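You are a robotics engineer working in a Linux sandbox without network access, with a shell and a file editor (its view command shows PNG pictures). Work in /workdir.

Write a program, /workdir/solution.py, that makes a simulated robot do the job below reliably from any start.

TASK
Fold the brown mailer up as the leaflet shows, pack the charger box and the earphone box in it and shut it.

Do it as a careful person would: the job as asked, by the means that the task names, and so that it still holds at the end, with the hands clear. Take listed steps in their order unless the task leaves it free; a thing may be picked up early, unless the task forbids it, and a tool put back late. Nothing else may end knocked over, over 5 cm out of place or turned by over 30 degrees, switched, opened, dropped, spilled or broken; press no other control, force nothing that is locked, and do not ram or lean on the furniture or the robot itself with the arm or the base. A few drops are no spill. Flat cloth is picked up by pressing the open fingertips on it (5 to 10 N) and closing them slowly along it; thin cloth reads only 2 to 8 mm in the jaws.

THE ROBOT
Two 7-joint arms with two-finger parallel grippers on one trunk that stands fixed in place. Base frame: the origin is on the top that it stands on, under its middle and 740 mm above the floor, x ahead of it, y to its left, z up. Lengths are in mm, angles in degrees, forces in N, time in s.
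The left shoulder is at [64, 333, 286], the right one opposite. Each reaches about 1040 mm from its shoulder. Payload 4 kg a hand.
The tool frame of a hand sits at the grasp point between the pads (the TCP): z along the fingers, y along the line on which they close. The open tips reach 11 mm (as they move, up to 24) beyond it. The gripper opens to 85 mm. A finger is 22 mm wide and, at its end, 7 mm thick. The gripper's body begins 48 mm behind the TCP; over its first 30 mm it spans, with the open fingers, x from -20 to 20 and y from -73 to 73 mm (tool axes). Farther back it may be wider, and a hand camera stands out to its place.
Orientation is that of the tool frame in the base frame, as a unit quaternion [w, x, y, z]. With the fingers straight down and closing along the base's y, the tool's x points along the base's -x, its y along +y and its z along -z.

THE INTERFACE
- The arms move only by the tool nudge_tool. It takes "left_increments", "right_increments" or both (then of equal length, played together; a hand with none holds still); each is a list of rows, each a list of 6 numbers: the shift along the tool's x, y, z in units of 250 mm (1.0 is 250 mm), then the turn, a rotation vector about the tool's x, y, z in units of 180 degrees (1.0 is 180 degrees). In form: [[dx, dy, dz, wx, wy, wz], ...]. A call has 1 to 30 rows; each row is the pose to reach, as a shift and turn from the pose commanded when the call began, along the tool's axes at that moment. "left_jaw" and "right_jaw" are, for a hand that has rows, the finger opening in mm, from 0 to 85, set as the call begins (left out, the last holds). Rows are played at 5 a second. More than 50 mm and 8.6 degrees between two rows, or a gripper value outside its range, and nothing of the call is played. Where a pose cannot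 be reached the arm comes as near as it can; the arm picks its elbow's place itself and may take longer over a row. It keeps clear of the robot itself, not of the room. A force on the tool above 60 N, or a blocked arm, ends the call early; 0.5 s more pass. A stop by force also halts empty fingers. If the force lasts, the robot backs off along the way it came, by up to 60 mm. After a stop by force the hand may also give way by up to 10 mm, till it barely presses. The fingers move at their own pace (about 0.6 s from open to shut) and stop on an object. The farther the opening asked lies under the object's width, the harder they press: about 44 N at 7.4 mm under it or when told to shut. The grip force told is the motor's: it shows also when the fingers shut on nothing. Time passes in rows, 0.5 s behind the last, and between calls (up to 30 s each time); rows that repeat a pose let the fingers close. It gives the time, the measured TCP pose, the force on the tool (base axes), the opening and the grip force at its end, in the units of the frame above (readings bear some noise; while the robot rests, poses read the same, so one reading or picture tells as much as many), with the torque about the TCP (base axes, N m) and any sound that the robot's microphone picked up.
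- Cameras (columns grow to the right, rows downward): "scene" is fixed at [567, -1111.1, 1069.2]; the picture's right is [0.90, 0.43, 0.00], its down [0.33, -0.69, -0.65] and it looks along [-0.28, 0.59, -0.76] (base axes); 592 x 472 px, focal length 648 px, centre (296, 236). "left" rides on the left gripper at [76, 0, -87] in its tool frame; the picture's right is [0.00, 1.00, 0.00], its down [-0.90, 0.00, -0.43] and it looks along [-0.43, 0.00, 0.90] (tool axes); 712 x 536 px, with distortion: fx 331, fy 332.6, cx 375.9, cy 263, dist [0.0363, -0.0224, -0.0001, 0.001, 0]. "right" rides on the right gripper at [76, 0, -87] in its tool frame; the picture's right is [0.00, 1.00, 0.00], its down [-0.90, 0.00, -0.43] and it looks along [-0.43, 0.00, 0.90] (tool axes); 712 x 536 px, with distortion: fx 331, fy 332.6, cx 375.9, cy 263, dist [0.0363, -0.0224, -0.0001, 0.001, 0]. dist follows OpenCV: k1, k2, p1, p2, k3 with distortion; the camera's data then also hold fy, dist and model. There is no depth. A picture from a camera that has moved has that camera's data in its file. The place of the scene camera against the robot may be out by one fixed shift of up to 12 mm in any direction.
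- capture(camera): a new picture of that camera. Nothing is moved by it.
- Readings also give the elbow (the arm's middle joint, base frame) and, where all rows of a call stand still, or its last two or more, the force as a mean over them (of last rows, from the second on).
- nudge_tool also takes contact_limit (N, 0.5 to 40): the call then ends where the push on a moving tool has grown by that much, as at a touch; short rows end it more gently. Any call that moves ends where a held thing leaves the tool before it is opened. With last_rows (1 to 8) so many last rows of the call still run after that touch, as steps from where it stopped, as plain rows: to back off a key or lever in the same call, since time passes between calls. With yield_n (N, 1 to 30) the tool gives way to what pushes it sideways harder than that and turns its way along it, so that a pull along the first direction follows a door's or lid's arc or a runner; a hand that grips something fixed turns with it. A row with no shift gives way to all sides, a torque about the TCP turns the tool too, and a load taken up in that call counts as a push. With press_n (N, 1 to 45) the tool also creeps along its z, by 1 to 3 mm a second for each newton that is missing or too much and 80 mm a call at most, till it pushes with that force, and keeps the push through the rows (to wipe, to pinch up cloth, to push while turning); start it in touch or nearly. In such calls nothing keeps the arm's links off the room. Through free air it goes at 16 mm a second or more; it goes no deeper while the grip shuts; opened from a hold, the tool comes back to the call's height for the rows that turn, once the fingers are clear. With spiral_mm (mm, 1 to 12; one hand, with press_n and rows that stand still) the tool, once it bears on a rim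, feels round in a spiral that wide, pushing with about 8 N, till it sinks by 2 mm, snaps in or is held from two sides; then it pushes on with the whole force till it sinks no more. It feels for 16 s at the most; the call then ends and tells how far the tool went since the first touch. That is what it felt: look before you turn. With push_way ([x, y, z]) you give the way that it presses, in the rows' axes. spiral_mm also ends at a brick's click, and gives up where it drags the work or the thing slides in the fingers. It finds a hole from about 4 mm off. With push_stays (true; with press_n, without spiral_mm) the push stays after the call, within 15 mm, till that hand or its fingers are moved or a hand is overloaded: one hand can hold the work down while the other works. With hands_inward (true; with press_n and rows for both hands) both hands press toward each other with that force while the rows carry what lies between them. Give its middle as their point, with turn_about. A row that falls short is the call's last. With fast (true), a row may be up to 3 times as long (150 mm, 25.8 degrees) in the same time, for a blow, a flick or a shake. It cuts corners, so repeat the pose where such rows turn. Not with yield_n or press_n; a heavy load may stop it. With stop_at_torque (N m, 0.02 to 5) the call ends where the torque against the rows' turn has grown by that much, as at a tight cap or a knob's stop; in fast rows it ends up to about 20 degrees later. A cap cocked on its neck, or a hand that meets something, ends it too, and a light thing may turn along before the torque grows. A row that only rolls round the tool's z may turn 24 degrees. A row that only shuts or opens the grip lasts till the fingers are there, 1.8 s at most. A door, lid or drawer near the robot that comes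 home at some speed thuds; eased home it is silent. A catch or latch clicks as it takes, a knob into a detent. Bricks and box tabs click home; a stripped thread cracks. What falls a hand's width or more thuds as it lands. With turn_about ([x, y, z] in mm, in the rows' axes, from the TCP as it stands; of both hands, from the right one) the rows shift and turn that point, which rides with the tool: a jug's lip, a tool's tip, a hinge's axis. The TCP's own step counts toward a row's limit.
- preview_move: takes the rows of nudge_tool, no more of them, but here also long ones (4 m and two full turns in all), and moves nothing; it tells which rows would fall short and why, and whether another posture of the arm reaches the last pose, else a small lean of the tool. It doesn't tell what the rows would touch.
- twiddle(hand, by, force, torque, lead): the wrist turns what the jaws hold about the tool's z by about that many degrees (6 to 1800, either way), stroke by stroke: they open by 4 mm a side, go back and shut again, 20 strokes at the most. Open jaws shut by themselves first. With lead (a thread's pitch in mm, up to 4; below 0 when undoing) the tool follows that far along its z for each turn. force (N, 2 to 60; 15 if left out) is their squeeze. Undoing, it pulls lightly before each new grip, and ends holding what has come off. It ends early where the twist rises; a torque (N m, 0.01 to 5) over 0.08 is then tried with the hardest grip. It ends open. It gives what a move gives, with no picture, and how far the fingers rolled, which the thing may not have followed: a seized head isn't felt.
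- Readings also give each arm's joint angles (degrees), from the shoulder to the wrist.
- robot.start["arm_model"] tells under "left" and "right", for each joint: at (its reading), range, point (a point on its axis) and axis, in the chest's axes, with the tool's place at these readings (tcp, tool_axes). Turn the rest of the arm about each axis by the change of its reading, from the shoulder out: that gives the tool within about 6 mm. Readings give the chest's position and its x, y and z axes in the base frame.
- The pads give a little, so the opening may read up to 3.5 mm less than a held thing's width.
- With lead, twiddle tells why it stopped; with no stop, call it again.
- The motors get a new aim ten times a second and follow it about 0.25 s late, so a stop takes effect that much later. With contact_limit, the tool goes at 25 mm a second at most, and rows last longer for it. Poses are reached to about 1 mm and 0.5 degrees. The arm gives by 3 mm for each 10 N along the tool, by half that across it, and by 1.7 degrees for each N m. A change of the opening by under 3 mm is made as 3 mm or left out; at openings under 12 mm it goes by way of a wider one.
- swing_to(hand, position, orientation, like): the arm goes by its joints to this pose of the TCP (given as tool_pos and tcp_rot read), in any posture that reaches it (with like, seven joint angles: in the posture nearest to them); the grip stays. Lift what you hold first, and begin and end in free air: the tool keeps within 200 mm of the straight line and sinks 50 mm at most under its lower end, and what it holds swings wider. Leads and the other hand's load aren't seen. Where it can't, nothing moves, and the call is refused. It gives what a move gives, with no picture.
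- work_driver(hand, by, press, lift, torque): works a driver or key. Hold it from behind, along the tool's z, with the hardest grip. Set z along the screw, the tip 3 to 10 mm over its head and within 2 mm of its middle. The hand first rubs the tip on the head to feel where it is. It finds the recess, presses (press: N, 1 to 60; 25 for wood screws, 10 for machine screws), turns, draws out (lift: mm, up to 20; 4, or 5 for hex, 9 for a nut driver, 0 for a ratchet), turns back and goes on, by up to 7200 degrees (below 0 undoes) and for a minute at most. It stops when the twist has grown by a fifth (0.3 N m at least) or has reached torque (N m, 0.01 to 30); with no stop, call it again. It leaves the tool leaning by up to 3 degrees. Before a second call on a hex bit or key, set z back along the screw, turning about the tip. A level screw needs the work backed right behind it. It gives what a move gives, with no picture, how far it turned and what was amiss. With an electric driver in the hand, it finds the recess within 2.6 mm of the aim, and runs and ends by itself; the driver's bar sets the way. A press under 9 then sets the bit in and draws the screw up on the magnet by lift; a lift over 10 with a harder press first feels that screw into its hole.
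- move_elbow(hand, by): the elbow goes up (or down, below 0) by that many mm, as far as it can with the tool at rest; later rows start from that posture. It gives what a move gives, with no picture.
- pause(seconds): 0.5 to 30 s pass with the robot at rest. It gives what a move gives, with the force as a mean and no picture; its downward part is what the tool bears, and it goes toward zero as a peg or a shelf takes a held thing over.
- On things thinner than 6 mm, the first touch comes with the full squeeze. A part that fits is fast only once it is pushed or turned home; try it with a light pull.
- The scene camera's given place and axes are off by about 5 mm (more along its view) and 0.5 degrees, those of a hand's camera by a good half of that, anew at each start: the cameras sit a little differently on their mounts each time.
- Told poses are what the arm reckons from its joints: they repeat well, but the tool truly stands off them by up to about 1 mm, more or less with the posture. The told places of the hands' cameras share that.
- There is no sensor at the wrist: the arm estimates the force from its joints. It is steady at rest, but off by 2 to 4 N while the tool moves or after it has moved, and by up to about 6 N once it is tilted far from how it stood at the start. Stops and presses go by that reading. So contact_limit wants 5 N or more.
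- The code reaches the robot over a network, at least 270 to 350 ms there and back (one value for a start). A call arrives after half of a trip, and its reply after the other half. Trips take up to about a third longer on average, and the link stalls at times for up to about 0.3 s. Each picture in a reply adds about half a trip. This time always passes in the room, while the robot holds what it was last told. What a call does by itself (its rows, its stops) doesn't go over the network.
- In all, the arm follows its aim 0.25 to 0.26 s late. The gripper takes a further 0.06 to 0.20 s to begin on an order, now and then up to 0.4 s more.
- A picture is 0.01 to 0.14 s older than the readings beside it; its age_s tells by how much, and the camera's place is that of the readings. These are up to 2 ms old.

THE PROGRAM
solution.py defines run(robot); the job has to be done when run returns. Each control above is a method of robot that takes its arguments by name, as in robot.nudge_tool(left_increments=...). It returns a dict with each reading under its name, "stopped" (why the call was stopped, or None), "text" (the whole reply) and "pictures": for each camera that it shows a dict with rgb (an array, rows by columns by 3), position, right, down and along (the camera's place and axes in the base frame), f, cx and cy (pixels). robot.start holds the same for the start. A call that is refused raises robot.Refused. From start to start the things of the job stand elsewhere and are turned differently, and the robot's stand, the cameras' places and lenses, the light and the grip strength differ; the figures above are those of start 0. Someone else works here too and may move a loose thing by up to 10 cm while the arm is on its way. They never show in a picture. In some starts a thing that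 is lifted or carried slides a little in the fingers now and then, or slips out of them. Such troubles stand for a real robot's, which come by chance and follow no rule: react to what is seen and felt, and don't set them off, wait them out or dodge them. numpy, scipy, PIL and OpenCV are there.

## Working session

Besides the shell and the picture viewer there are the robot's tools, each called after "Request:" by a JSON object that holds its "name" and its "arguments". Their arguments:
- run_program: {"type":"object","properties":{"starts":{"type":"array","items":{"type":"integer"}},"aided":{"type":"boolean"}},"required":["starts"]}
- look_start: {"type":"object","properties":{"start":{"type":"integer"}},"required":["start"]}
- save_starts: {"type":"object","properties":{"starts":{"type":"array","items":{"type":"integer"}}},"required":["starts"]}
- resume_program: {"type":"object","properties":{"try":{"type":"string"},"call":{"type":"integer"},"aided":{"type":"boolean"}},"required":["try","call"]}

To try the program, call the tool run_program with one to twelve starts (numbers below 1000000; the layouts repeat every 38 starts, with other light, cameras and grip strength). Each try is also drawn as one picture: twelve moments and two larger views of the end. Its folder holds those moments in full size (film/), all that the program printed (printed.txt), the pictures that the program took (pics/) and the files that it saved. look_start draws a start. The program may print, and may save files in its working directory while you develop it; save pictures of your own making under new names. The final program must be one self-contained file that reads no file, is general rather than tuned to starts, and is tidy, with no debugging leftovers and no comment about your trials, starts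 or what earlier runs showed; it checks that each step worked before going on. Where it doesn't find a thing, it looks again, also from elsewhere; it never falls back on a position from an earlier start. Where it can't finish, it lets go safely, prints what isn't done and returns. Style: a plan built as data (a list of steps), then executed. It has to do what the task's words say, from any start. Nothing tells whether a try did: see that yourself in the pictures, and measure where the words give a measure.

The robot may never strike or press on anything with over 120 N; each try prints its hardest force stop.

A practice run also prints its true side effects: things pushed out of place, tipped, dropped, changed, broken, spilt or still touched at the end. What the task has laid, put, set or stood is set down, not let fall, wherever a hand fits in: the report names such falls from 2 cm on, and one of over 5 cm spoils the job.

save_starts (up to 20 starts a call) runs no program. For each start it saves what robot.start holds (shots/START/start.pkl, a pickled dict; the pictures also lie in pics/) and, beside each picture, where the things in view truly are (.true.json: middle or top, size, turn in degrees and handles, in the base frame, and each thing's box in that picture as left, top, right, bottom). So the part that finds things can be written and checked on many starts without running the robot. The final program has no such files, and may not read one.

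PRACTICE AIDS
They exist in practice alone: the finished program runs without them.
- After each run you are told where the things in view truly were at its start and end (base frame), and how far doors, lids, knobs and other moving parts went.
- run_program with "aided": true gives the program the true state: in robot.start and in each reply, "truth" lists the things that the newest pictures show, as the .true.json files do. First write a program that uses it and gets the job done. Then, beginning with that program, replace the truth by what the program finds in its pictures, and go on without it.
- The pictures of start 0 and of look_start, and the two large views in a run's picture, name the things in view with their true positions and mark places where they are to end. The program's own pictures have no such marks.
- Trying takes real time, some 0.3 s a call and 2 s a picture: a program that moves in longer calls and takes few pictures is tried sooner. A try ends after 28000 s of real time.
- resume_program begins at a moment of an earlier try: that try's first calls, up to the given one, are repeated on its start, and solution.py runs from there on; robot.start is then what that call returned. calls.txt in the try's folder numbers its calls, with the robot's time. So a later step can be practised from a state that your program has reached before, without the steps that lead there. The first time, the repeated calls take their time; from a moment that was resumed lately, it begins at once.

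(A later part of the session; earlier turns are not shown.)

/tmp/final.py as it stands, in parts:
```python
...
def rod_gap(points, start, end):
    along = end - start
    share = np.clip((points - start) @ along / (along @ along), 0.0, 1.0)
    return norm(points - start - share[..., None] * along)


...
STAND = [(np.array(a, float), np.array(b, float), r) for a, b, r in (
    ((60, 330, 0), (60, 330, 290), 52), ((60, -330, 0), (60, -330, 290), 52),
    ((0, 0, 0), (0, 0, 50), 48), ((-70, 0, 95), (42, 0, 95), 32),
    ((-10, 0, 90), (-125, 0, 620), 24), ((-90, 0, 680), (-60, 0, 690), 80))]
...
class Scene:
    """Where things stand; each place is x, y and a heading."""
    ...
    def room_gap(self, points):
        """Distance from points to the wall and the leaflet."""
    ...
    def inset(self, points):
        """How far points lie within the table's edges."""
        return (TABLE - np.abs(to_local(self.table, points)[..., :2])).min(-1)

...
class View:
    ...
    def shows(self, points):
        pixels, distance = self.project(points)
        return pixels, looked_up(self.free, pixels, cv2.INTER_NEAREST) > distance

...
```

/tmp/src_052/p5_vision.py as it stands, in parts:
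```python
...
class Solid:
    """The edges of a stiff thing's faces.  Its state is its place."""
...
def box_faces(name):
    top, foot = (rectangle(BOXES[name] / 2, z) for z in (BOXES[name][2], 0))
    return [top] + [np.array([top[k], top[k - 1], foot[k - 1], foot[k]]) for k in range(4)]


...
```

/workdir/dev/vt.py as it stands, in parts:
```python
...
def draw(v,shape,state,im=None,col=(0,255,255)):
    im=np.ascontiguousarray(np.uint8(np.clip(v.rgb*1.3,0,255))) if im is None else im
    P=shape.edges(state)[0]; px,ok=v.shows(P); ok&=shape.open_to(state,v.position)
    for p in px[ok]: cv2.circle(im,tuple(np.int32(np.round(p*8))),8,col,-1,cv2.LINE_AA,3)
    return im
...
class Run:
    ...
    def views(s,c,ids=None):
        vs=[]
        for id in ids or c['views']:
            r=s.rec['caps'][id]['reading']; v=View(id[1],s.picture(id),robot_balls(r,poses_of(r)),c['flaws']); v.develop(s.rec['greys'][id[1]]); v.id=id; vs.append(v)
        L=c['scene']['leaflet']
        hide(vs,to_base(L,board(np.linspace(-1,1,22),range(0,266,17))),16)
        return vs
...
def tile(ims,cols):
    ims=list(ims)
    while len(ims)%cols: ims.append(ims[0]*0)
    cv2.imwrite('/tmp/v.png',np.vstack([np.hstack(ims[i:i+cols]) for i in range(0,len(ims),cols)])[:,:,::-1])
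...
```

```bash
cd /workdir; grep -n "earphone\|HALT\|==" runs/056_start204/log.txt | cut -c1-210; for r in runs/056_*; do echo $r; grep "HALT\|truly\|pressed\|  packed" $r/log.txt | cut -c1-110 | tr '\n' ';'; echo; done
```

```text
14:   box earphone box [134. 116. 131. 108. 116.  99.  56.  54.  55.  62.  53.  57.  64.  51.  70.  48.  68.  60.] 0.56 [0.2 0.2 0.3]
15:   found earphone box [ 15.5 156.7  -2.4] err [-0.5 -0.3  0.6] z,tilt [9. 0.] in mailer [152.9 315.7]
18:== front wall
20:   parks earphone box right [ 0.  0.  5.  0. 24.  0. 74.] [  80. -680.  150.]
24:   box earphone box [138.  38.  53.  47.  38.  39.  53.  38.  38.  38.  40.  38.  39.] 0.8 [0.3 0.3 0.6]
25:   found earphone box [ 17.4 158.6  -2.4] err [1.4 1.6 0.6] z,tilt [9. 0.] in mailer [152.9 315.7]
29:HALT the right hand didn't get hold of the earphone box
36:   box earphone box [62. 54. 59. 52. 54. 70. 29. 29. 32. 29. 32. 29. 29. 37. 34. 27. 38. 48.] 0.41 [0.6 0.3 0.9]
37:   found earphone box None err None z,tilt [9. 0.] in mailer [160.6 369.7]
39:   box earphone box [63. 60. 63. 58. 56. 73. 29. 29. 29. 31. 31. 29. 28. 39. 36. 42. 29. 38.] 0.4 [0.5 0.3 0.9]
40:   found earphone box None err None z,tilt [9. 0.] in mailer [160.6 369.7]
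48:   box earphone box [87. 68. 88. 61. 74. 75. 34. 46. 52. 39. 48. 66. 54. 32. 50. 77. 42. 46.] 0.61 [0.5 0.9 1.7]
49:   found earphone box None err None z,tilt [9. 0.] in mailer [160.6 369.7]
52:   box earphone box [70. 64. 69. 54. 61. 57. 55. 48. 48. 32. 47. 43. 29. 29. 29. 52. 66. 29.] 0.59 [2.  2.2 5.3]
53:   found earphone box None err None z,tilt [9. 0.] in mailer [160.6 369.7]
56:   box earphone box [34. 34. 38. 41. 34. 37. 28. 28. 28. 28. 92. 26. 27. 26. 27. 27. 28.] 0.84 [5.2 8.6 0.9]
57:   found earphone box None err None z,tilt [9. 0.] in mailer [160.6 369.7]
62:   box earphone box [ 87.  85.  95.  81.  95. 100.  58.  71. 105.  67.  57.  61.  30.  32.  30.  30.  30.  31.] 0.77 [0.8 0.6 1.1]
63:   found earphone box None err None z,tilt [9. 0.] in mailer [160.6 369.7]
66:   box earphone box [61. 69. 65. 50. 34. 34. 31. 31. 31. 36. 39. 31. 44. 38. 34. 47. 34. 40.] 0.64 [3.9 3.9 8.5]
67:   found earphone box None err None z,tilt [9. 0.] in mailer [160.6 369.7]
72:   box earphone box [40. 37. 49. 49. 37. 57. 33. 52. 61. 69. 33. 60. 31. 32. 32. 31. 31. 37.] 0.6 [3.2 9.5 2.2]
73:   found earphone box None err None z,tilt [9. 0.] in mailer [160.6 369.7]
76:   box earphone box [35. 35. 37. 35. 35. 37. 30. 33. 37. 30. 33. 36. 23. 23. 23. 23. 24. 23.] 0.04 [ 5.9 10.  12.8]
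77:   found earphone box None err None z,tilt [9. 0.] in mailer [160.6 369.7]
80:   box earphone box [49. 46. 44. 39. 62. 38. 34. 41. 42. 48. 34. 35. 23. 23. 23. 27. 23. 23.] 0.47 [2.9 3.9 7.6]
81:   found earphone box None err None z,tilt [9. 0.] in mailer [160.6 369.7]
84:   box earphone box [23. 28. 30. 26. 23. 33. 25. 27. 21. 21. 26. 23. 26. 34. 46. 22. 27. 30.] 0.39 [3.8 6.5 8.1]
85:   found earphone box None err None z,tilt [9. 0.] in mailer [160.6 369.7]
86:HALT the earphone box wasn't found
136:== flap
174:== lid
198:== back wall
227:== right back ear
249:== right front ear
262:== right outer wall
304:== right inner wall
332:== left back ear
352:== left front ear
365:== left outer wall
392:== left inner wall
418:== left wing
431:== right wing
449:== charger box
479:== earphone box
506:KeyError: 'earphone box'
508:END {'mailer': array([ 277., -300.,   91.]), 'folds': {'floor': 0.0, 'front wall': 89.8, 'back wall': 89.4, 'lid': -1.0, 'flap': 44.1, 'left front ear': 89.5, 'left back ear': 89.5, 'left wing': 89.9, 'left
runs/056_start185
   pressed to -2.8;   pressed to -2.4;HALT the charger box couldn't be taken where it lay;   truly [45.4 -5.4] [13.  0.];   packed charger box [46. -9. 89.] 0.65;   truly [-27.7   2.1] [12.  0.];   packed earphone box [-26.8   1.6  89.9] 0.77;   pressed to 10.5;HALT the card didn't go all the way down;   pressed to 8.6;HALT the card didn't go all the way down;   pressed to 7.3;HALT the card didn't go all the way down;   pressed to 9.1;HALT the card didn't go all the way down;HALT the right hand didn't get hold of the mailer;   pressed to 9.3;HALT the card didn't go all the way down;
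runs/056_start186
HALT the left hand didn't get through: stopped in row 11 (left hand): the held thing left the tool; the comman;   pressed to -3.0;   pressed to -1.9;   truly [43.2 -1.2] [13.  0.];   packed charger box [ 44.6  -3.6 275.1] 0.70;   truly [-27.3   7.3] [12.  0.];   packed earphone box [-27.3   7.5 269.7] 0.82;   pressed to -4.1;
runs/056_start187
   pressed to -2.5;   pressed to -2.4;HALT stopped in row 11 (left hand): the arm was blocked (upper arm on something outside); the commanded pose i;   truly [43.4  0.5] [13.  0.];   packed charger box [ 48.5  -3.7 -93.8] 0.75;   truly [-27.9   3.9] [12.  0.];   packed earphone box [-28.1   2.8 -83.8] 0.81;   pressed to -4.2;
runs/056_start189
   pressed to -2.4;   pressed to -2.5;   truly [46.  5.] [13.  0.];   packed charger box [ 44.   -4.  -90.1] 0.75;   truly [-25.   6.] [12.  0.];   packed earphone box [-28.    8.1 -90.2] 0.80;   pressed to -3.9;
runs/056_start191
   pressed to -2.8;   pressed to -2.0;   truly [46.  6.] [13.  0.];   packed charger box [ 44.  -4. -90.] 0.71;   truly [-25.   6.] [12.  0.];   packed earphone box [-24.   8. -90.] 0.83;   pressed to -3.7;
runs/056_start193
   pressed to -2.7;   pressed to -2.7;   truly [37.8  4.8] [13.  0.];   packed charger box [37.9  2.1 94.7] 0.67;   truly [-28.8   8.3] [12.  0.];   packed earphone box [-28.1   3.5  94.7] 0.77;   pressed to -4.1;
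runs/056_start199
   pressed to -2.7;   pressed to -2.4;   truly [46.  5.] [13.  0.];   packed charger box [ 47.9   4.7 -89.2] 0.80;   truly [-26.   6.] [12.  0.];   packed earphone box [-24.    3.7 -89.4] 0.84;   pressed to -4.0;
runs/056_start204
HALT the right hand didn't get hold of the earphone box;HALT the earphone box wasn't found;   pressed to -8.2;   pressed to -2.5;   truly [29.1  5.5] [13.  0.];   packed charger box [ 32.1   3.2 -81.4] 0.61;
runs/056_start209
HALT the card's edge slipped off the fingers;   pressed to -2.8;   pressed to -1.9;   truly [45.2  6.2] [13.  0.];   packed charger box [ 47.2   9.5 449.7] 0.71;   truly [-27.4   6.6] [12.  0.];   packed earphone box [-24.8   5.1  89.9] 0.78;   pressed to -3.6;
runs/056_start210
   pressed to -3.0;   pressed to -2.5;   truly [45.  6.] [13.  0.];   packed charger box [ 48.    8.2 -89.8] 0.59;   truly [-28.   7.] [12.  0.];   packed earphone box [-28.    8.  -89.9] 0.83;   pressed to -4.2;
```

```bash
cd /workdir; F='s/ (Li|Lo|Lt|Rbe|Rfe|Lbe|Lfe|Ri|Ro|Rt|Lw|Rw|B)=[-0-9]+//g'; sed -n '1,100p' runs/056_start204/log.txt | sed -E "$F" | grep -v "^   box" | cut -c1-200
```

```text
  #1 5s nudge L21 g85.1R21 g85.1 l[0 0 -2] r[0 0 0] M269,-86,2 y72 t0  
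  #2 10s nudge L19 g85.1R19 g85.1 l[0 0 -2] r[1 0 0] M269,-86,2 y72 t0  
  #6 15s nudge L14 g85.1R14 g85.1 l[-3 0 -1] r[0 0 0] M269,-86,2 y72 t0  
  #10 23s nudge L14 g85.1 l[1 0 -3] r[0 0 0] M269,-86,2 y72 t0   lag[-0.3 -1.6  0.4]
   view left [235.8  42.8 241.8  90.   -0.1  29.8  85. ]
  #12 29s nudge L17 g85.1 l[0 1 0] r[0 0 0] M269,-86,2 y72 t0   lag[ 0.1  1.8 -0.4]
   view left [325.   10.9 239.5 -30.4  21.2  21.5  85. ]
  #14 31s nudge L5 g85.1 l[1 0 0] r[0 0 0] M269,-86,2 y72 t0   lag[ 0.7 -1.5 -0.6]
  #15 34s nudge R9 g85.1 l[1 0 0] r[0 0 0] M269,-86,2 y72 t0  
   view right [ 325.4 -180.3  241.7  -30.3   21.1  -21.6   85. ]
  #17 39s nudge R17 g85.1 l[1 0 0] r[0 0 0] M269,-86,2 y72 t0  
   view right [ 243.1 -222.2  240.5 -150.    -0.1  -29.9   85. ]
calibrated [268.9 -85.9  72.3] [0.2 0.2 0.1] 0.77 {'scene': array([10.7,  0.5,  5.5, -0.5,  0.3, -1.1]), 'left': array([ 3.6,  0.8, -0.6, -0.3,  0. ,  0.1]), 'right': array([ 2.1,  1.2, -0. , -0. ,  0
   found earphone box [ 15.5 156.7  -2.4] err [-0.5 -0.3  0.6] z,tilt [9. 0.] in mailer [152.9 315.7]
   found charger box [ 274.3 -466.5  173.4] err [-0.7  0.5 -0.6] z,tilt [10.  0.] in mailer [-360.5 -123.4]
== front wall
   at call 18
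   parks earphone box right [ 0.  0.  5.  0. 24.  0. 74.] [  80. -680.  150.]
  #19 72s nudge R5 g74.5 l[1 0 0] r[0 0 0] M269,-86,2 y72 t0  
  #20 76s nudge R17 g74.5 l[1 0 0] r[0 0 0] M269,-86,2 y72 t0   lag[-1.  -0.6  1.8]
  #21 79s move_  l[1 0 0] r[1 0 0] M269,-86,2 y72 t0   right hand out of reach, approached as far as the arm can: row 1
   found earphone box [ 17.4 158.6  -2.4] err [1.4 1.6 0.6] z,tilt [9. 0.] in mailer [152.9 315.7]
  #23 82s nudge R8 g74.1 l[1 0 0] r[0 0 0] M269,-86,2 y72 t0  
  #24 84s nudge R1 g0.0 l[1 0 0] r[0 0 1] M269,-86,2 y72 t0  
  #25 87s nudge R5 g74.9 l[1 0 0] r[0 0 0] M269,-86,2 y72 t0  
HALT the right hand didn't get hold of the earphone box
   route groped 10 31
  #26 97s nudge L13 g85.1 l[0 0 0] r[0 0 0] M269,-86,2 y72 t0   lag[-0.1  1.8 -0.7]
  #27 99s move_  l[0 0 0] r[0 0 0] M269,-86,2 y72 t0   left hand out of reach, approached as far as the arm can: row 1
  #28 102s nudge L8 g85.1 l[0 0 0] r[0 1 0] M269,-86,2 y72 t0  
  #29 104s move_  l[0 0 -2] r[0 0 0] M269,-86,2 y72 t0   left hand out of reach, approached as far as the arm can: row 1
   view left [ -49.8  165.8  275.  -120.3  -14.9    0.1   85. ]
   found earphone box None err None z,tilt [9. 0.] in mailer [160.6 369.7]
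   view left [ -49.8  165.8  275.  -120.3  -14.9    0.1   85. ]
   found earphone box None err None z,tilt [9. 0.] in mailer [160.6 369.7]
   route groped 10 29
  #34 114s nudge L7 g85.1 l[0 -2 -2] r[0 0 0] M269,-86,2 y72 t0  
  #35 115s nudge L3 g85.1 l[-1 0 -2] r[0 0 0] M269,-86,2 y72 t0  
  #36 117s move_  l[-1 0 -2] r[0 0 0] M269,-86,2 y72 t0   left hand out of reach, approached as far as the arm can: row 1
  #37 119s nudge L7 g85.1 l[0 -1 -2] r[0 0 0] M269,-86,2 y72 t0  
  #38 123s move_  l[0 0 -3] r[0 0 0] M269,-86,2 y72 t0   left hand out of reach, approached as far as the arm can: row 1
   view left [246.2 271.  271.8 -89.9   0.1  14.7  85. ]
   found earphone box None err None z,tilt [9. 0.] in mailer [160.6 369.7]
  #41 128s nudge R13 g74.9 l[0 0 -3] r[0 0 1] M269,-86,2 y72 t0  
   view right [  34.8 -102.1  185.1  -60.2   10.9  -10.8   74. ]
   found earphone box None err None z,tilt [9. 0.] in mailer [160.6 369.7]
  #44 135s nudge L18 g85.1 l[0 -1 1] r[0 0 0] M269,-86,2 y72 t0   lag[-0.2  1.2  1.4]
   view left [ 50.1 518.6 172.1  30.1  21.1  21.5  85. ]
   found earphone box None err None z,tilt [9. 0.] in mailer [160.6 369.7]
  #47 138s nudge R2 g74.9 l[0 -1 1] r[-1 0 0] M269,-86,2 y72 t0  
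   SWING right [ 53.7  -7.1   0.  137.  -18.   49.7 -93.6] -> [ 52.1  -6.2   2.6 136.  -23.9  52.2 -85.7] [-0.1  0.   0.2] 140.7 None
  #49 143s nudge R6 g74.9 l[0 -1 1] r[0 1 1] M269,-86,2 y72 t0  
   view right [ 291.5 -139.8  172.4  -30.    21.4  -21.5   74. ]
   found earphone box None err None z,tilt [9. 0.] in mailer [160.6 369.7]
  #52 147s nudge L6 g85.1 l[1 0 -2] r[0 1 1] M269,-86,2 y72 t0   lag[ 1.8 -0.3 -0.2]
   view left [283.  522.7 173.8  30.1  21.2  21.3  85. ]
   found earphone box None err None z,tilt [9. 0.] in mailer [160.6 369.7]
  #55 151s nudge R6 g74.9 l[1 0 -2] r[0 0 0] M269,-86,2 y72 t0  
  #56 153s nudge R6 g74.9 l[1 0 -2] r[0 1 0] M269,-86,2 y72 t0   lag[-0.7  0.7 -1.1]
   SWING right [-59.2   3.6   0.  118.1   3.9  87.4 -31.1] -> [-50.    4.8   5.3 117.2   5.2  87.7 -36. ] [-0.1  0.4 -0.3] 156.3 None
   view right [ 114.8 -460.6  250.2  -89.8   21.5  -21.    74. ]
   found earphone box None err None z,tilt [9. 0.] in mailer [160.6 369.7]
  #60 160s nudge R5 g74.9 l[1 0 -2] r[0 0 0] M269,-86,2 y72 t0   lag[ 0.1  1.6 -0.5]
   view right [ 303.3 -412.4  174.1  -60.1   21.1  -21.6   74. ]
   found earphone box None err None z,tilt [9. 0.] in mailer [160.6 369.7]
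  #63 165s nudge R9 g74.9 l[1 0 -2] r[0 1 0] M269,-86,2 y72 t0   lag[-1.7 -0.5 -1.8]
   view right [  73.1 -692.8  175.4  -60.1   21.1  -21.1   74. ]
   found earphone box None err None z,tilt [9. 0.] in mailer [160.6 369.7]
  #66 170s nudge R11 g74.9 l[1 0 -2] r[0 0 -1] M269,-86,2 y72 t0  
   view right [ 203.7 -690.   172.7 -119.9  -20.9  -21.1   74. ]
   found earphone box None err None z,tilt [9. 0.] in mailer [160.6 369.7]
HALT the earphone box wasn't found
  #69 175s nudge R8 g74.9 l[1 -1 -2] r[0 0 0] M269,-86,2 y72 t0  
  #70 177s nudge R6 g74.9 l[1 -1 -2] r[0 0 0] M269,-86,2 y72 t0  
  #71 179s move_  l[1 0 -2] r[0 0 2] M269,-86,2 y72 t0   right hand out of reach, approached as far as the arm can: row 1
   view right [ 313.7 -167.5  242.2  -29.9   21.   -21.    74. ]
   see [72, 73] 0.1s 0.76 n321 lead99 err [0.1 1.1 0.3] 
   parks charger box right [  0.   0.   5. 180. -12.   0.  74.] [  80. -680.   30.]
  #74 188s nudge R8 g74.9 l[1 0 -2] r[1 0 0] M269,-86,2 y72 t0  
   found charger box [ 275.1 -466.   174.3] err [0.1 1.  0.3] z,tilt [10.  0.] in mailer [-360.5 -123.4]
  #76 191s nudge R8 g74.9 l[1 0 -2] r[0 0 0] M269,-86,2 y72 t0  
  #77 193s nudge R1 g52.1 l[1 0 -2] r[0 0 0] M269,-86,2 y72 t0  
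  #78 195s nudge R5 g52.1 l[0 0 -2] r[0 0 0] M269,-86,2 y72 t0  
  #79 198s nudge R9 g52.1 l[0 0 -2] r[0 0 0] M269,-86,2 y72 t0  
  #80 201s nudge R12 g52.1 l[1 0 -2] r[0 0 0] M269,-86,2 y72 t0  
```

```bash
cd /workdir; F='s/ (Li|Lo|Lt|Rbe|Rfe|Lbe|Lfe|Ri|Ro|Rt|Lw|Rw|B|T|F|Lid)=[-0-9]+//g'; for r in runs/056_* runs/052_*; do echo -n "${r: -3} "; sed -n '/== charger box/,/== earphone/p' $r/log.txt | sed -E "$F" | awk '/in hand/{h=$0} /held err/{e=$0} /^ work/{n=NR} n&&(NR==n+2||NR==n+3){s=s $0} /truly/{print h, e, s, $0; exit}' | sed -E 's/\[[0-9]\.[0-9] +[0-9]\..*0\. \] 0\.[0-9]+//; s/#[0-9]+ [0-9]+s nudge//g; s/ +/ /g' | cut -c1-290; done
```

```text
185  in hand [-0.1 -0. 1. -0.4 0.3 0.3 0. ] held err [-1.6 1.2 -0.8] tilt 1.0 L14 g52.0 l[4 -3 14] r[-1 0 0] M199,-120,2 y30 t0 lag[-2.1 3. -7.1] L1 g60.1 l[2 0 1] r[-1 0 0] M199,-120,2 y30 t0 lag[-1.6 2.3 -6.7] truly [45.4 -5.4] [13. 0.]
186  in hand held err [-3.1 0. 0.3] tilt 1.0 L14 g52.0 l[3 2 10] r[0 1 0] M354,357,2 y105 t0 lag[-2.6 0.3 -4.7] L1 g60.0 l[1 1 0] r[0 1 0] M354,357,2 y105 t0 lag[-2.5 0.3 -4.7] truly [43.2 -1.2] [13. 0.]
187  in hand [-0.6 -0.3 6.4 0. 1.9 -0.1 0. ] held err [-0.8 -1. 1. ] tilt 2.0 R14 g52.1 l[0 0 0] r[5 5 8] M358,-320,2 y104 t0 lag[-2.1 -0.2 -3.6] R1 g60.0 l[0 0 0] r[2 3 1] M358,-320,2 y104 t0 lag[-1.8 -0.1 -3.6] truly [43.4 0.5] [13. 0.]
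189  in hand [ 2.1 0.7 1.7 0.3 -0. 0.2 0. ] [1. 0.6 0.6 0.7 0.4 0.8 0. ] 0.95 held err [ 1.2 -0.3 0.6] tilt 0.0 R14 g52.2 l[-1 0 -2] r[0 0 0] M277,-318,2 y90 t0 R1 g60.3 l[-1 0 -2] r[0 0 -1] M277,-318,2 y90 t0 truly [46. 5.] [13. 0.]
191  in hand [ 2.2 0. 0.3 -0.1 -0.1 -0.1 0. ] held err [ 2.8 -0. -0.2] tilt 0.0 R14 g52.1 l[0 0 -1] r[0 0 -3] M272,-317,2 y90 t0 R1 g60.1 l[0 0 -1] r[0 0 -1] M272,-317,2 y90 t0 truly [46. 6.] [13. 0.]
193  in hand [ 2.4 0.9 0. -0. -0.2 0.2 0. ] [1. 0.4 0.7 0.6 0.5 0.8 0. ] 0.92 held err [ 0.8 -1.7 -0.3] tilt 0.0 L14 g52.0 l[2 -1 0] r[0 0 0] M240,-118,2 y15 t0 L1 g60.4 l[2 -1 0] r[0 0 0] M240,-118,2 y15 t0 truly [37.8 4.8] [13. 0.]
199  in hand [-0.9 0.2 1. 0.1 0. 0.1 0. ] held err [-0.4 1. 0.7] tilt 1.0 R14 g52.1 l[0 0 -1] r[0 2 2] M277,-280,2 y90 t0 R1 g60.5 l[0 0 -1] r[0 2 0] M277,-280,2 y90 t0 truly [46. 5.] [13. 0.]
204  in hand [ 9. -0.8 1. -0.5 0. -0. 0. ] held err [-0.1 -0.1 1.1] tilt 0.0 R14 g52.1 l[0 1 -1] r[2 2 3] M277,-316,2 y90 t0 lag[-1. -0.6 -1.1] R1 g60.0 l[0 1 -1] r[0 0 0] M277,-316,2 y90 t0 lag[-0.7 -0.6 -1.1] truly [29.1 5.5] [13. 0.]
209  in hand [ 1.9 -1.4 1.2 -0.8 -0.1 -0.2 0. ] held err [ 0.5 -0.9 0.6] tilt 0.0 L14 g52.0 l[0 -1 2] r[2 0 0] M199,-118,2 y30 t0 L1 g60.0 l[0 0 0] r[2 0 0] M199,-118,2 y30 t0 truly [45.2 6.2] [13. 0.]
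210  in hand [ 2.6 0.6 -0.8 0.2 0.4 0.1 0. ] [1. 0.5 0.6 0.6 0.4 0.8 0. ] 0.95 held err [ 0.8 0.5 -0.9] tilt 0.0 R14 g52.1 l[0 0 -1] r[0 0 0] M278,-321,2 y90 t0 R1 g60.1 l[0 0 -1] r[0 0 1] M278,-321,2 y90 t0 truly [45. 6.] [13. 0.]
172  in hand [ 4.5 -1. 1.1 -0.1 -0.5 -0.4 0. ] [1. 0.5 0.6 0.6 0.4 0.8 0. ] 0.93 held err [-2. -0.1 -0.9] tilt 0.0 R14 g52.1 l[0 1 0] r[0 -1 -1] M272,-320,2 y90 t0 R1 g59.9 l[0 1 0] r[0 -1 -1] M272,-320,2 y90 t0 truly [46. 6.] [13. 0.]
173  in hand [ 1.3 0.1 0.5 0. -0.1 0.1 0. ] held err [-1.1 -1. 0.8] tilt 0.0 L14 g51.9 l[0 0 1] r[2 -1 0] M320,-199,2 y135 t0 L1 g60.1 l[0 0 -1] r[2 -1 0] M320,-199,2 y135 t0 truly [45.3 5.7] [13. 0.]
174  in hand [ 1.5 0.2 1.1 -0.1 0. 0.1 0. ] held err [1.1 0.5 0.6] tilt 0.0 R14 g52.2 l[0 0 -1] r[0 1 0] M365,-319,2 y91 t0 R1 g59.9 l[0 0 -1] r[0 1 0] M365,-319,2 y91 t0 truly [43.1 5.2] [13. 0.]
176  in hand [ 0.3 -0.2 1.6 0.1 -0.1 -0.2 0. ] held err [-0.7 -0.1 0.2] tilt 0.0 R14 g52.0 l[0 0 0] r[-1 0 0] M361,-318,2 y90 t0 R1 g60.0 l[0 0 0] r[-1 0 0] M360,-318,2 y91 t0 truly [48.1 5.2] [13. 0.]
177  in hand [ 1.7 0.6 0.5 -0. -0. 0.4 0. ] [1. 0.6 0.6 0.7 0.4 0.8 0. ] 0.93 held err [-0.3 -1.1 -0.4] tilt 0.0 L14 g51.8 l[0 -2 -1] r[0 0 -1] M202,3,2 y15 t0 L1 g60.5 l[0 -2 -1] r[0 0 -1] M202,3,2 y15 t0 truly [45. 5.6] [13. 0.]
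178  in hand [ 0.8 0.7 0. 0.4 -0.1 0.2 0. ] held err [-0.9 -0.4 -0.2] tilt 0.0 R14 g52.0 l[0 1 -1] r[1 2 3] M278,-319,2 y90 t0 R1 g60.4 l[0 1 -1] r[1 2 3] M278,-319,2 y90 t0 truly [47. 6.] [13. 0.]
179  in hand [ 0.7 -0.2 1.3 -0.1 -0.3 -0.1 0. ] held err [ 0.5 -0.3 0.2] tilt 0.0 L14 g52.1 l[1 0 0] r[0 -1 0] M318,-241,2 y135 t0 L1 g60.0 l[1 0 -1] r[0 -1 0] M318,-241,2 y135 t0 truly [46.7 5.7] [13. 0.]
180  in hand [ 0.9 0.3 1. -0. -0.1 0.2 0. ] held err [-0.5 0.1 1.1] tilt 0.0 L14 g52.0 l[1 0 3] r[0 1 0] M360,320,2 y90 t0 L1 g59.9 l[0 0 1] r[0 1 0] M360,320,2 y90 t0 truly [46. 5.] [13. 0.]
182  in hand [ 2.4 -0.3 0.4 0. -0.4 -0. 0. ] held err [ 1. 0.2 -0.1] tilt 1.0 R14 g52.0 l[1 3 0] r[-1 1 1] M277,-320,2 y90 t0 R1 g60.1 l[1 3 0] r[-1 1 1] M277,-320,2 y90 t0 truly [47. 5.] [13. 0.]
183  in hand [ 1.9 0.4 1. -0.1 -0.4 -0.1 0. ] [1. 0.4 0.7 0.6 0.5 0.8 0. ] 0.84 held err [ 0. -0.1 0. ] tilt 0.0 L14 g52.1 l[1 -1 2] r[0 0 1] M239,-118,2 y16 t0 L1 g60.1 l[1 -1 2] r[0 0 1] M239,-118,2 y16 t0 truly [46.3 5.5] [13. 0.]
```

```bash
cd /workdir; sed -n 462,480p src/p5_vision.py; cat > /tmp/t.py <<'EOF'
exec(open('/workdir/dev/vt.py').read())
R=Run('056_start204'); ims=[]
cs=[c for c in R.calls if c['kind']=='box' and c['name']=='earphone box']
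for c in cs[1:6]:
    print(c['views'],c['centre'],c['reach'],c['truth']['boxes']['earphone box'])
sc=Scene(**cs[3]['scene']); print('table',sc.table,'leaflet',sc.leaflet)
p=np.array([[-33,181,0.]]); print(sc.inset(p),sc.room_gap(p),[rod_gap(p,a,b)-r for a,b,r in STAND[:3]])
ids=[]
for c in cs[1:6]:
    for v in R.views(c):
        if v.id in ids or (v.camera=='scene' and any(i[1]=='scene' for i in ids)): continue
        ids.append(v.id); ims.append(cv2.resize(draw(v,Solid(box_faces('earphone box'),6),c['truth']['boxes']['earphone box'][:3]),(520,400)))
print(ids); tile(ims[:6],3)
EOF
python3 /tmp/t.py
```

```text
                break
    merit, fit = max(fits, key=lambda choice: choice[0], default=(0, None))
    log('   box', name, np.round([100*f[0] for f in fits]), fit and round(fit.share(), 2), fit and fit.doubt)
    return fit.state if merit > 1.11 else None


class Eyes:
    """Takes pictures, and keeps what has been learnt about the cameras."""

    def __init__(self, arms):
        self.arms = arms
        self.flaws = {camera: np.zeros(6) for camera in CAMERAS}
        self.greys = {}

    def views_of(self, reply):
        balls = robot_balls(self.arms.reading, {hand: self.arms.measured(hand) for hand in HANDS})
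        return [View(camera, picture, balls, self.flaws)
                for camera, picture in reply["pictures"].items()]

[(22, 'right')] [ 15.5 156.7  -2.4] 170 [ 16. 157. 177.   9.   0.]
[(30, 'scene'), (31, 'left')] [ 17.4 158.6   0. ] 340 [-33. 181. 179.   9.   0.]
[(32, 'scene'), (33, 'left')] [ 11.  188.5   0. ] 340 [-33. 181. 179.   9.   0.]
[(39, 'scene'), (40, 'left')] [246.  191.1   0. ] 340 [-33. 181. 179.   9.   0.]
[(42, 'scene'), (43, 'right')] [ 14.1 -91.4   0. ] 340 [-33. 181. 179.   9.   0.]
table [ 14.1 -91.4  90.6] leaflet [-170.2 -232.4   95.4]
[330.9] [204.5] [array([123.6]), array([467.4]), array([136.])]Traceback (most recent call last):
  File "/tmp/t.py", line 12, in <module>
    ids.append(v.id); ims.append(cv2.resize(draw(v,Solid(box_faces('earphone box'),6),c['truth']['boxes']['earphone box'][:3]),(520,400)))
                                            ~~~~^^^^^^^^^^^^^^^^^^^^^^^^^^^^^^^^^^^^^^^^^^^^^^^^^^^^^^^^^^^^^^^^^^^^^^^^^^^^^^
  File "<string>", line 22, in draw
AttributeError: 'Solid' object has no attribute 'open_to'
```

View /tmp/v.png

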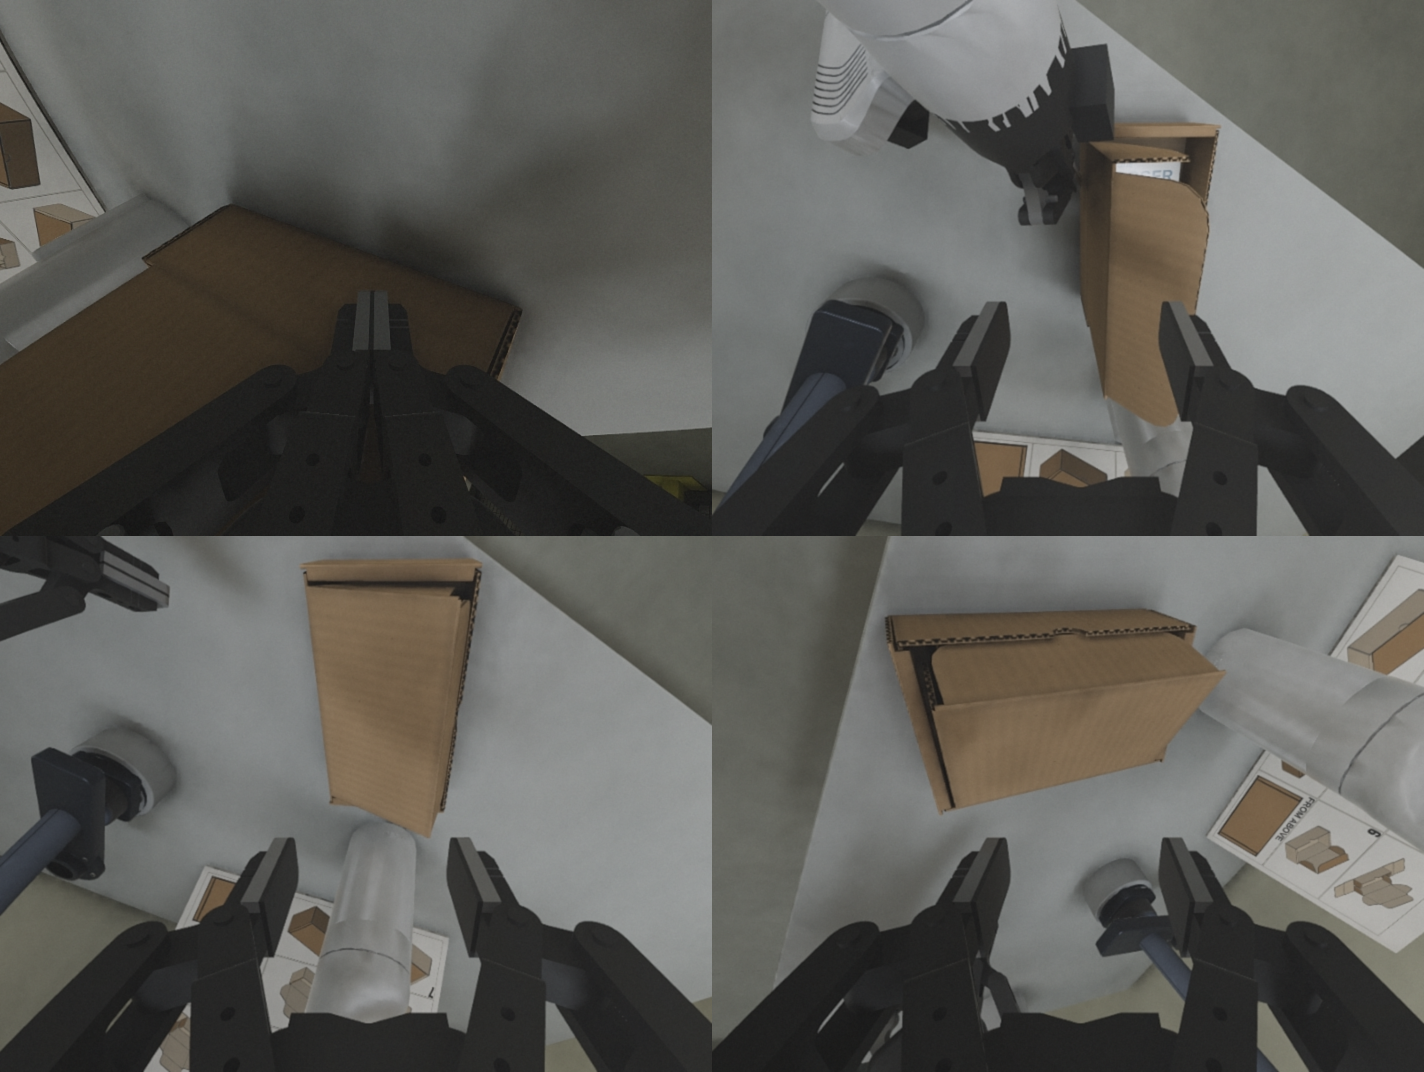

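```bash
cd /workdir; cat > /tmp/t.py <<'EOF'
exec(open('/workdir/dev/vt.py').read())
R=Run('056_start204'); ims=[]
cs=[c for c in R.calls if c['kind']=='box' and c['name']=='earphone box']
ids=[]
for c in cs[1:6]:
    for v in R.views(c):
        if v.id in ids or (v.camera=='scene' and any(i[1]=='scene' for i in ids)): continue
        im=np.ascontiguousarray(np.uint8(np.clip(v.rgb*1.3,0,255))); px,ok=v.shows(np.array([[-33,181,18.]]))
        cv2.circle(im,tuple(np.int32(np.clip(px[0],-999,999))),30,(0,255,0) if ok[0] else (255,0,0),1)
        ids.append(v.id); ims.append(cv2.resize(im,(474,357)))
print(ids); tile(ims[:6],3)
EOF
python3 /tmp/t.py; grep -n "def plan_views" -A45 src/p4_planner.py
```

```text
[(22, 'right'), (30, 'scene'), (31, 'left'), (33, 'left'), (40, 'left'), (43, 'right')]
419:def plan_views(scene, hand, start, other, targets, unlike=()):
420-    """Poses from which a hand's camera sees these groups of points, the best first."""
421-    poses = np.tile(with_jaw(STANCES, start[JAW]), (3, 1))
422-    distance = np.repeat([220, 290, 390], len(STANCES))[:, None]
423-    poses[:, :3] = targets[0].mean(0) + (
424-        (distance * [sin(10), 0, cos(10)] - LENS)[:, None] @ hand_axes(poses))[:, 0]
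425-    poses = np.r_[[start], poses]
426-    room, twist = air_room(scene, hand, poses, other)
427-    room[0] = AMPLE
428-    poses[:, YAW] = way_from_base(hand, poses) - twist + wrap(
429-        poses[:, YAW] - way_from_base(hand, poses) + twist)
430-    poses, room = poses[room > 12], room[room > 12]
431-    axes = hand_axes(poses)
432-    eyes = (poses[:, :3] + LENS @ axes)[:, None]
433-    merit = 0.004 * np.minimum(room, AMPLE) - 0.0006 * norm((poses - start) * POSE_SCALE)
434-    merit[0] += 0.08
435-    for earlier in unlike:
436-        merit -= np.maximum(1 - np.abs(wrap(poses[:, YAW] - earlier[YAW])) / 100, 0)
437-    blocks = np.r_[np.c_[other, RADII], [(*(a + share * (b - a)), r) for a, b, r in STAND
438-                                         for share in np.linspace(0, 1, 5)]]
439-    for points in targets:
440-        rays = points - eyes
441-        length = norm(rays)
442-        rays /= length[..., None]
443-        x, side, up = np.moveaxis(rays @ axes.swapaxes(1, 2), -1, 0)
444-        ahead, high = turned(stack(-up, x), LENS_TILT).transpose(2, 0, 1)
445-        seen = (np.abs(high - 0.35 * ahead) < 0.39 * ahead) & (np.abs(side) < 0.95 * ahead)
446-        centres = blocks[:, :3] - eyes
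447-        along = np.clip(rays @ centres.swapaxes(1, 2), 0, length[..., None])
448-        seen &= (norm(centres)[:, None] ** 2 - along ** 2 > blocks[:, 3] ** 2).all(-1)
449-        if scene.mailer is not None:
450-            seen &= ~behind_card(to_local(scene.mailer, points - 5 * rays),
451-                                 to_local(scene.mailer, eyes), scene.folds)
452-        merit += (seen * np.sqrt(250 / np.maximum(length, 200))).mean(-1)
453-    return poses[np.argsort(-merit)]
```

View /tmp/v.png

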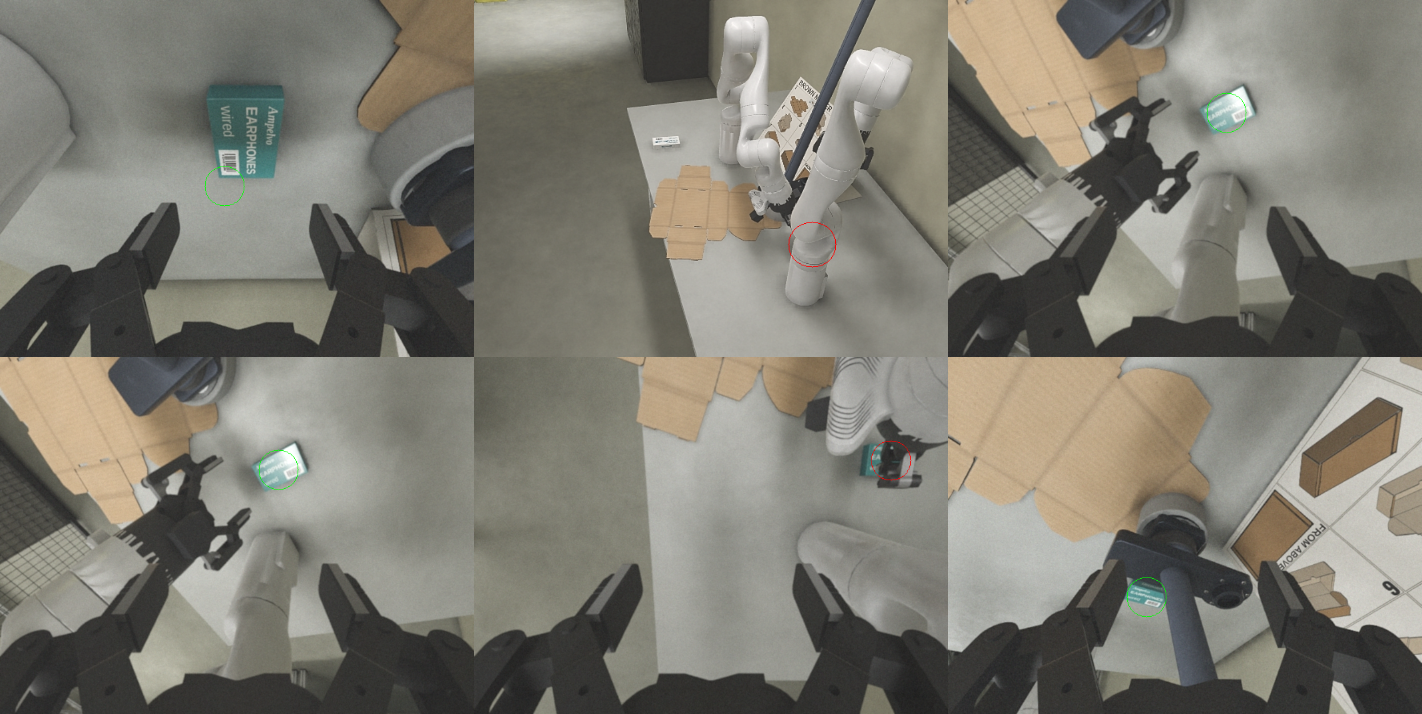

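```bash
cd /workdir; F='s/ (Li|Lo|Lt|Rbe|Rfe|Lbe|Lfe|Lw|Rw|B|T|F|Lid)=[-0-9]+//g'; grep -B9 -A8 "HALT stopped" runs/056_start187/log.txt | sed -E "$F" | cut -c1-230; echo; grep -B14 -A5 "pressed to -8.2" runs/056_start204/log.txt | sed -E "$F" | cut -c1-180; echo;  grep -B5 -A3 "HALT" runs/056_start186/log.txt | sed -E "$F" | cut -c1-220; for k in 193 204; do sed -n '/== charger box/,/== earphone/p' runs/056_start$k/log.txt | sed -n '/^ work/,$p' | sed -E "$F" | cut -c1-150; done
```

```text
  #318 734s nudge L18 g0.0 l[2 -2 0] r[1 0 3] M363,-319,2 y104 t0 Ri=86 Ro=89 Rt=93  
  #319 736s move_  l[1 -2 -1] r[1 1 1] M363,-319,2 y104 t0 Ri=86 Ro=89 Rt=93   left hand out of reach, approached as far as the arm can: row 1
   see [320, 321, 322] 0.2s 0.75 n486 lead99 err [ 1.  -0.5  0. ] Rfe 82/89
 work
  #323 739s nudge L4 g0.0 l[1 0 0] r[1 1 1] M363,-319,2 y104 t0 Ri=86 Ro=89 Rt=93  
  #324 744s nudge L19 g0.0 l[2 2 0] r[0 0 0] M362,-320,2 y105 t0 Ri=86 Rt=93   lag[-1.5 -0.8  0.8]
  #325 753s pause  l[1 2 0] r[0 0 1] M362,-320,2 y104 t0 Ri=86 Rt=93  
  #326 756s nudge L11 g0.0 l[2 0 0] r[1 0 0] M363,-319,2 y104 t0 Ri=86 Ro=89 Rt=93 stopped in row 11 (left hand): the arm was blocked (upper arm on something outside); the commanded pose is now the measured one 
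  #327 757s nudge L5 g0.0 l[1 0 -1] r[0 0 0] M363,-319,2 y104 t0 Ri=86 Ro=89 Rt=93 stopped in row 3 (left hand): the arm was blocked; the commanded pose is now the measured one 
HALT stopped in row 11 (left hand): the arm was blocked (upper arm on something outside); the commanded pose is now the measured one
  #328 759s nudge R1 g34.0 l[1 0 -1] r[0 0 0] M363,-319,2 y104 t0 Ri=86 Ro=89 Rt=93  
  #329 761s nudge R6 g34.0 l[1 0 -1] r[1 2 0] M363,-319,2 y104 t0 Rt=93   lag[-0.5  1.2 -1.3]
  #330 767s nudge R24 g34.0 l[1 0 -1] r[0 0 0] M363,-319,2 y104 t0 Ri=86 Ro=89 Rt=93  
   view right [ 276.6 -263.   224.7   30.1   -0.2   -0.3   34. ]
   see [331, 332] 0.8s 0.72 n555 lead18 err [ 0.9 -0.7 -0.1] Rw 85/91
== charger box
   at call 332
 room [-71.3 -85.9 -55.4 -60.8 -68.  -55.4  30.   29.   28.  -42.1 -44.3 -34.8]

  #266 654s pause  l[0 0 -1] r[0 0 0] M281,-316,2 y90 t0 Ri=22 Ro=43 Rt=54  
  #267 656s nudge L8 g0.0 l[0 -1 -1] r[-1 0 0] M281,-316,2 y90 t0 Ri=22 Ro=43 Rt=54  
  #268 658s nudge L6 g53.6 l[0 -2 0] r[-1 0 0] M281,-316,2 y90 t0 Ri=22 Ro=43 Rt=54  
  #269 664s nudge L18 g54.3 l[0 4 4] r[0 -3 0] M281,-318,2 y90 t0 Ri=42 Ro=90 Rt=92  
  #270 666s nudge L1 g37.6 l[0 1 2] r[-1 -2 0] M281,-318,2 y90 t0 Ri=64 Ro=90 Rt=87  
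  #271 667s nudge L1 g25.8 l[0 0 -1] r[0 -1 1] M281,-317,2 y90 t0 Ri=70 Ro=89 Rt=91  
  #272 669s nudge L1 g9.5 l[0 0 0] r[0 -2 0] M281,-318,2 y90 t0 Ri=109 Ro=90 Rt=70  
  #273 671s nudge L6 g9.5 l[-2 9 24] r[0 -2 0] M281,-318,2 y90 t0 Ri=100 Ro=90 Rt=79   lag[ -0.4  -0.2 -15.3]
  #274 674s nudge L6 g29.6 l[0 0 -2] r[0 0 0] M281,-316,2 y90 t0 Ri=99 Ro=89 Rt=79  
  #275 675s nudge L3 g0.0 l[0 0 0] r[0 0 0] M281,-316,2 y90 t0 Ri=99 Ro=89 Rt=79  
  #276 676s nudge L3 g0.0 l[0 -1 8] r[0 0 0] M281,-316,2 y90 t0 Ri=99 Ro=89 Rt=79   lag[-0.8  3.4 -7.3]
  #277 678s nudge L3 g0.0 l[0 -2 17] r[0 1 1] M281,-316,2 y90 t0 Ri=89 Ro=89 Rt=90   lag[ -1.9   6.2 -13.7]
  #278 680s nudge L3 g0.0 l[0 -2 26] r[0 1 1] M281,-316,2 y90 t0 Ri=85 Ro=89 Rt=94   lag[ -3.    9.  -21.1]
  #279 681s nudge L2 g0.0 l[1 -9 24] r[0 5 1] M281,-315,2 y90 t1 Ri=85 Ro=89 Rt=94   lag[ -3.   13.  -22.2]
   pressed to -8.2
  #280 683s nudge L5 g0.0 l[0 -2 -2] r[-1 0 0] M281,-316,2 y90 t0 Ri=85 Ro=89 Rt=93  
  #281 685s nudge L4 g0.0 l[0 0 -1] r[0 1 0] M281,-316,2 y90 t0 Ri=85 Ro=89 Rt=93  
   view left [ 282.5 -181.1  138.3    0.    20.7   21.1    0. ]
   see [282, 283] 0.9s 0.73 n409 lead53 err [-1.7 -1.9 -0.3] Rfe 81/89
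== left back ear

  #24 83s nudge L8 g74.4 l[0 1 1] r[0 0 0] M248,461,2 y-120 t0  
  #25 85s nudge L1 g52.0 l[0 1 1] r[0 0 0] M248,461,2 y-120 t0  
  #26 87s nudge L5 g52.0 l[-1 0 -2] r[0 0 0] M248,461,2 y-120 t0  
  #27 92s nudge L20 g52.0 l[0 0 0] r[0 0 0] M248,461,2 y-120 t0  
  #28 94s nudge L20 g7.2 l[0 0 1] r[0 0 0] M248,461,2 y-120 t0 stopped in row 11 (left hand): the held thing left the tool; the commanded pose is now the measured one 
HALT the left hand didn't get through: stopped in row 11 (left hand): the held thing left the tool; the commanded pose is now the measured one
  #29 97s nudge L10 g0.0 l[-1 -1 0] r[0 0 0] M248,461,2 y-120 t0  
  #30 99s move_  l[0 -1 1] r[0 0 0] M248,461,2 y-120 t0   left hand out of reach, approached as far as the arm can: row 1
   view left [628.1 670.2 120.7 -89.7  -0.1 -30.    0. ]
 work
  #398 944s nudge L5 g52.0 l[0 -1 0] r[0 0 0] M241,-120,2 y15 t0 Ri=85 Ro=89 Rt=94  
  #399 948s nudge L14 g52.0 l[2 -1 0] r[0 0 0] M240,-118,2 y15 t0 Ri=85 Ro=89 Rt=94  
  #400 949s nudge L1 g60.4 l[2 -1 0] r[0 0 0] M240,-118,2 y15 t0 Ri=85 Ro=89 Rt=94  
  #401 950s nudge L3 g60.4 l[2 0 0] r[0 0 0] M240,-118,2 y15 t0 Ri=85 Ro=89 Rt=94  
  #402 954s nudge L16 g0.0 l[2 0 0] r[0 0 0] M247,-116,2 y16 t0 Ri=85 Ro=89 Rt=94  
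  #403 956s nudge L7 g0.0 l[1 -2 0] r[0 0 0] M247,-116,2 y16 t0 Ri=85 Ro=89 Rt=94  
  #404 958s nudge L3 g0.0 l[0 0 0] r[0 0 0] M247,-116,2 y16 t0 Ri=85 Rt=94  
   view left [ 239.2 -140.8  199.5  -90.3    0.1  -15.     0. ]
   see [405, 406] 0.1s 0.73 n497 lead99 err [-2.1  0.6 -0.7] T 31/43
   truly [37.8  4.8] [13.  0.]
   packed charger box [37.9  2.1 94.7] 0.67
== earphone box
 work
  #399 952s nudge R5 g52.1 l[0 1 -1] r[0 1 0] M278,-316,2 y90 t0 Ri=86 Ro=89 Rt=93  
  #400 956s nudge R14 g52.1 l[0 1 -1] r[2 2 3] M277,-316,2 y90 t0 Ri=86 Ro=89 Rt=93   lag[-1.  -0.6 -1.1]
  #401 958s nudge R1 g60.0 l[0 1 -1] r[0 0 0] M277,-316,2 y90 t0 Ri=86 Ro=89 Rt=93   lag[-0.7 -0.6 -1.1]
  #402 960s nudge R3 g60.0 l[0 0 -1] r[0 0 0] M277,-316,2 y90 t0 Ri=86 Ro=89 Rt=93  
  #403 964s nudge R16 g0.0 l[0 0 -1] r[0 1 0] M277,-300,2 y91 t0 Ri=86 Ro=89 Rt=93  
  #404 966s nudge R7 g0.0 l[0 1 -1] r[0 0 0] M277,-300,2 y91 t0 Ri=86 Rt=93  
  #405 971s nudge R20 g0.0 l[0 1 -1] r[0 0 0] M277,-300,2 y91 t0 Ri=86 Ro=89 Rt=93  
  #406 973s nudge R5 g0.0 l[0 1 -1] r[0 0 -1] M277,-300,2 y91 t0 Ri=86 Ro=89 Rt=93   lag[-1.4  0.4 -0.3]
  #407 976s move_  l[0 1 -1] r[0 0 0] M277,-300,2 y91 t0 Ri=86 Ro=89 Rt=93   right hand out of reach, approached as far as the arm can: row 1
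   view right [ 351.  -282.3  102.1  179.6   21.6   20.9    0. ]
   see [408, 409] 0.1s 0.69 n423 lead99 err [-1.1 -2.   0.4] Rfe 81/89
   truly [29.1  5.5] [13.  0.]
   packed charger box [ 32.1   3.2 -81.4] 0.61
== earphone box
```

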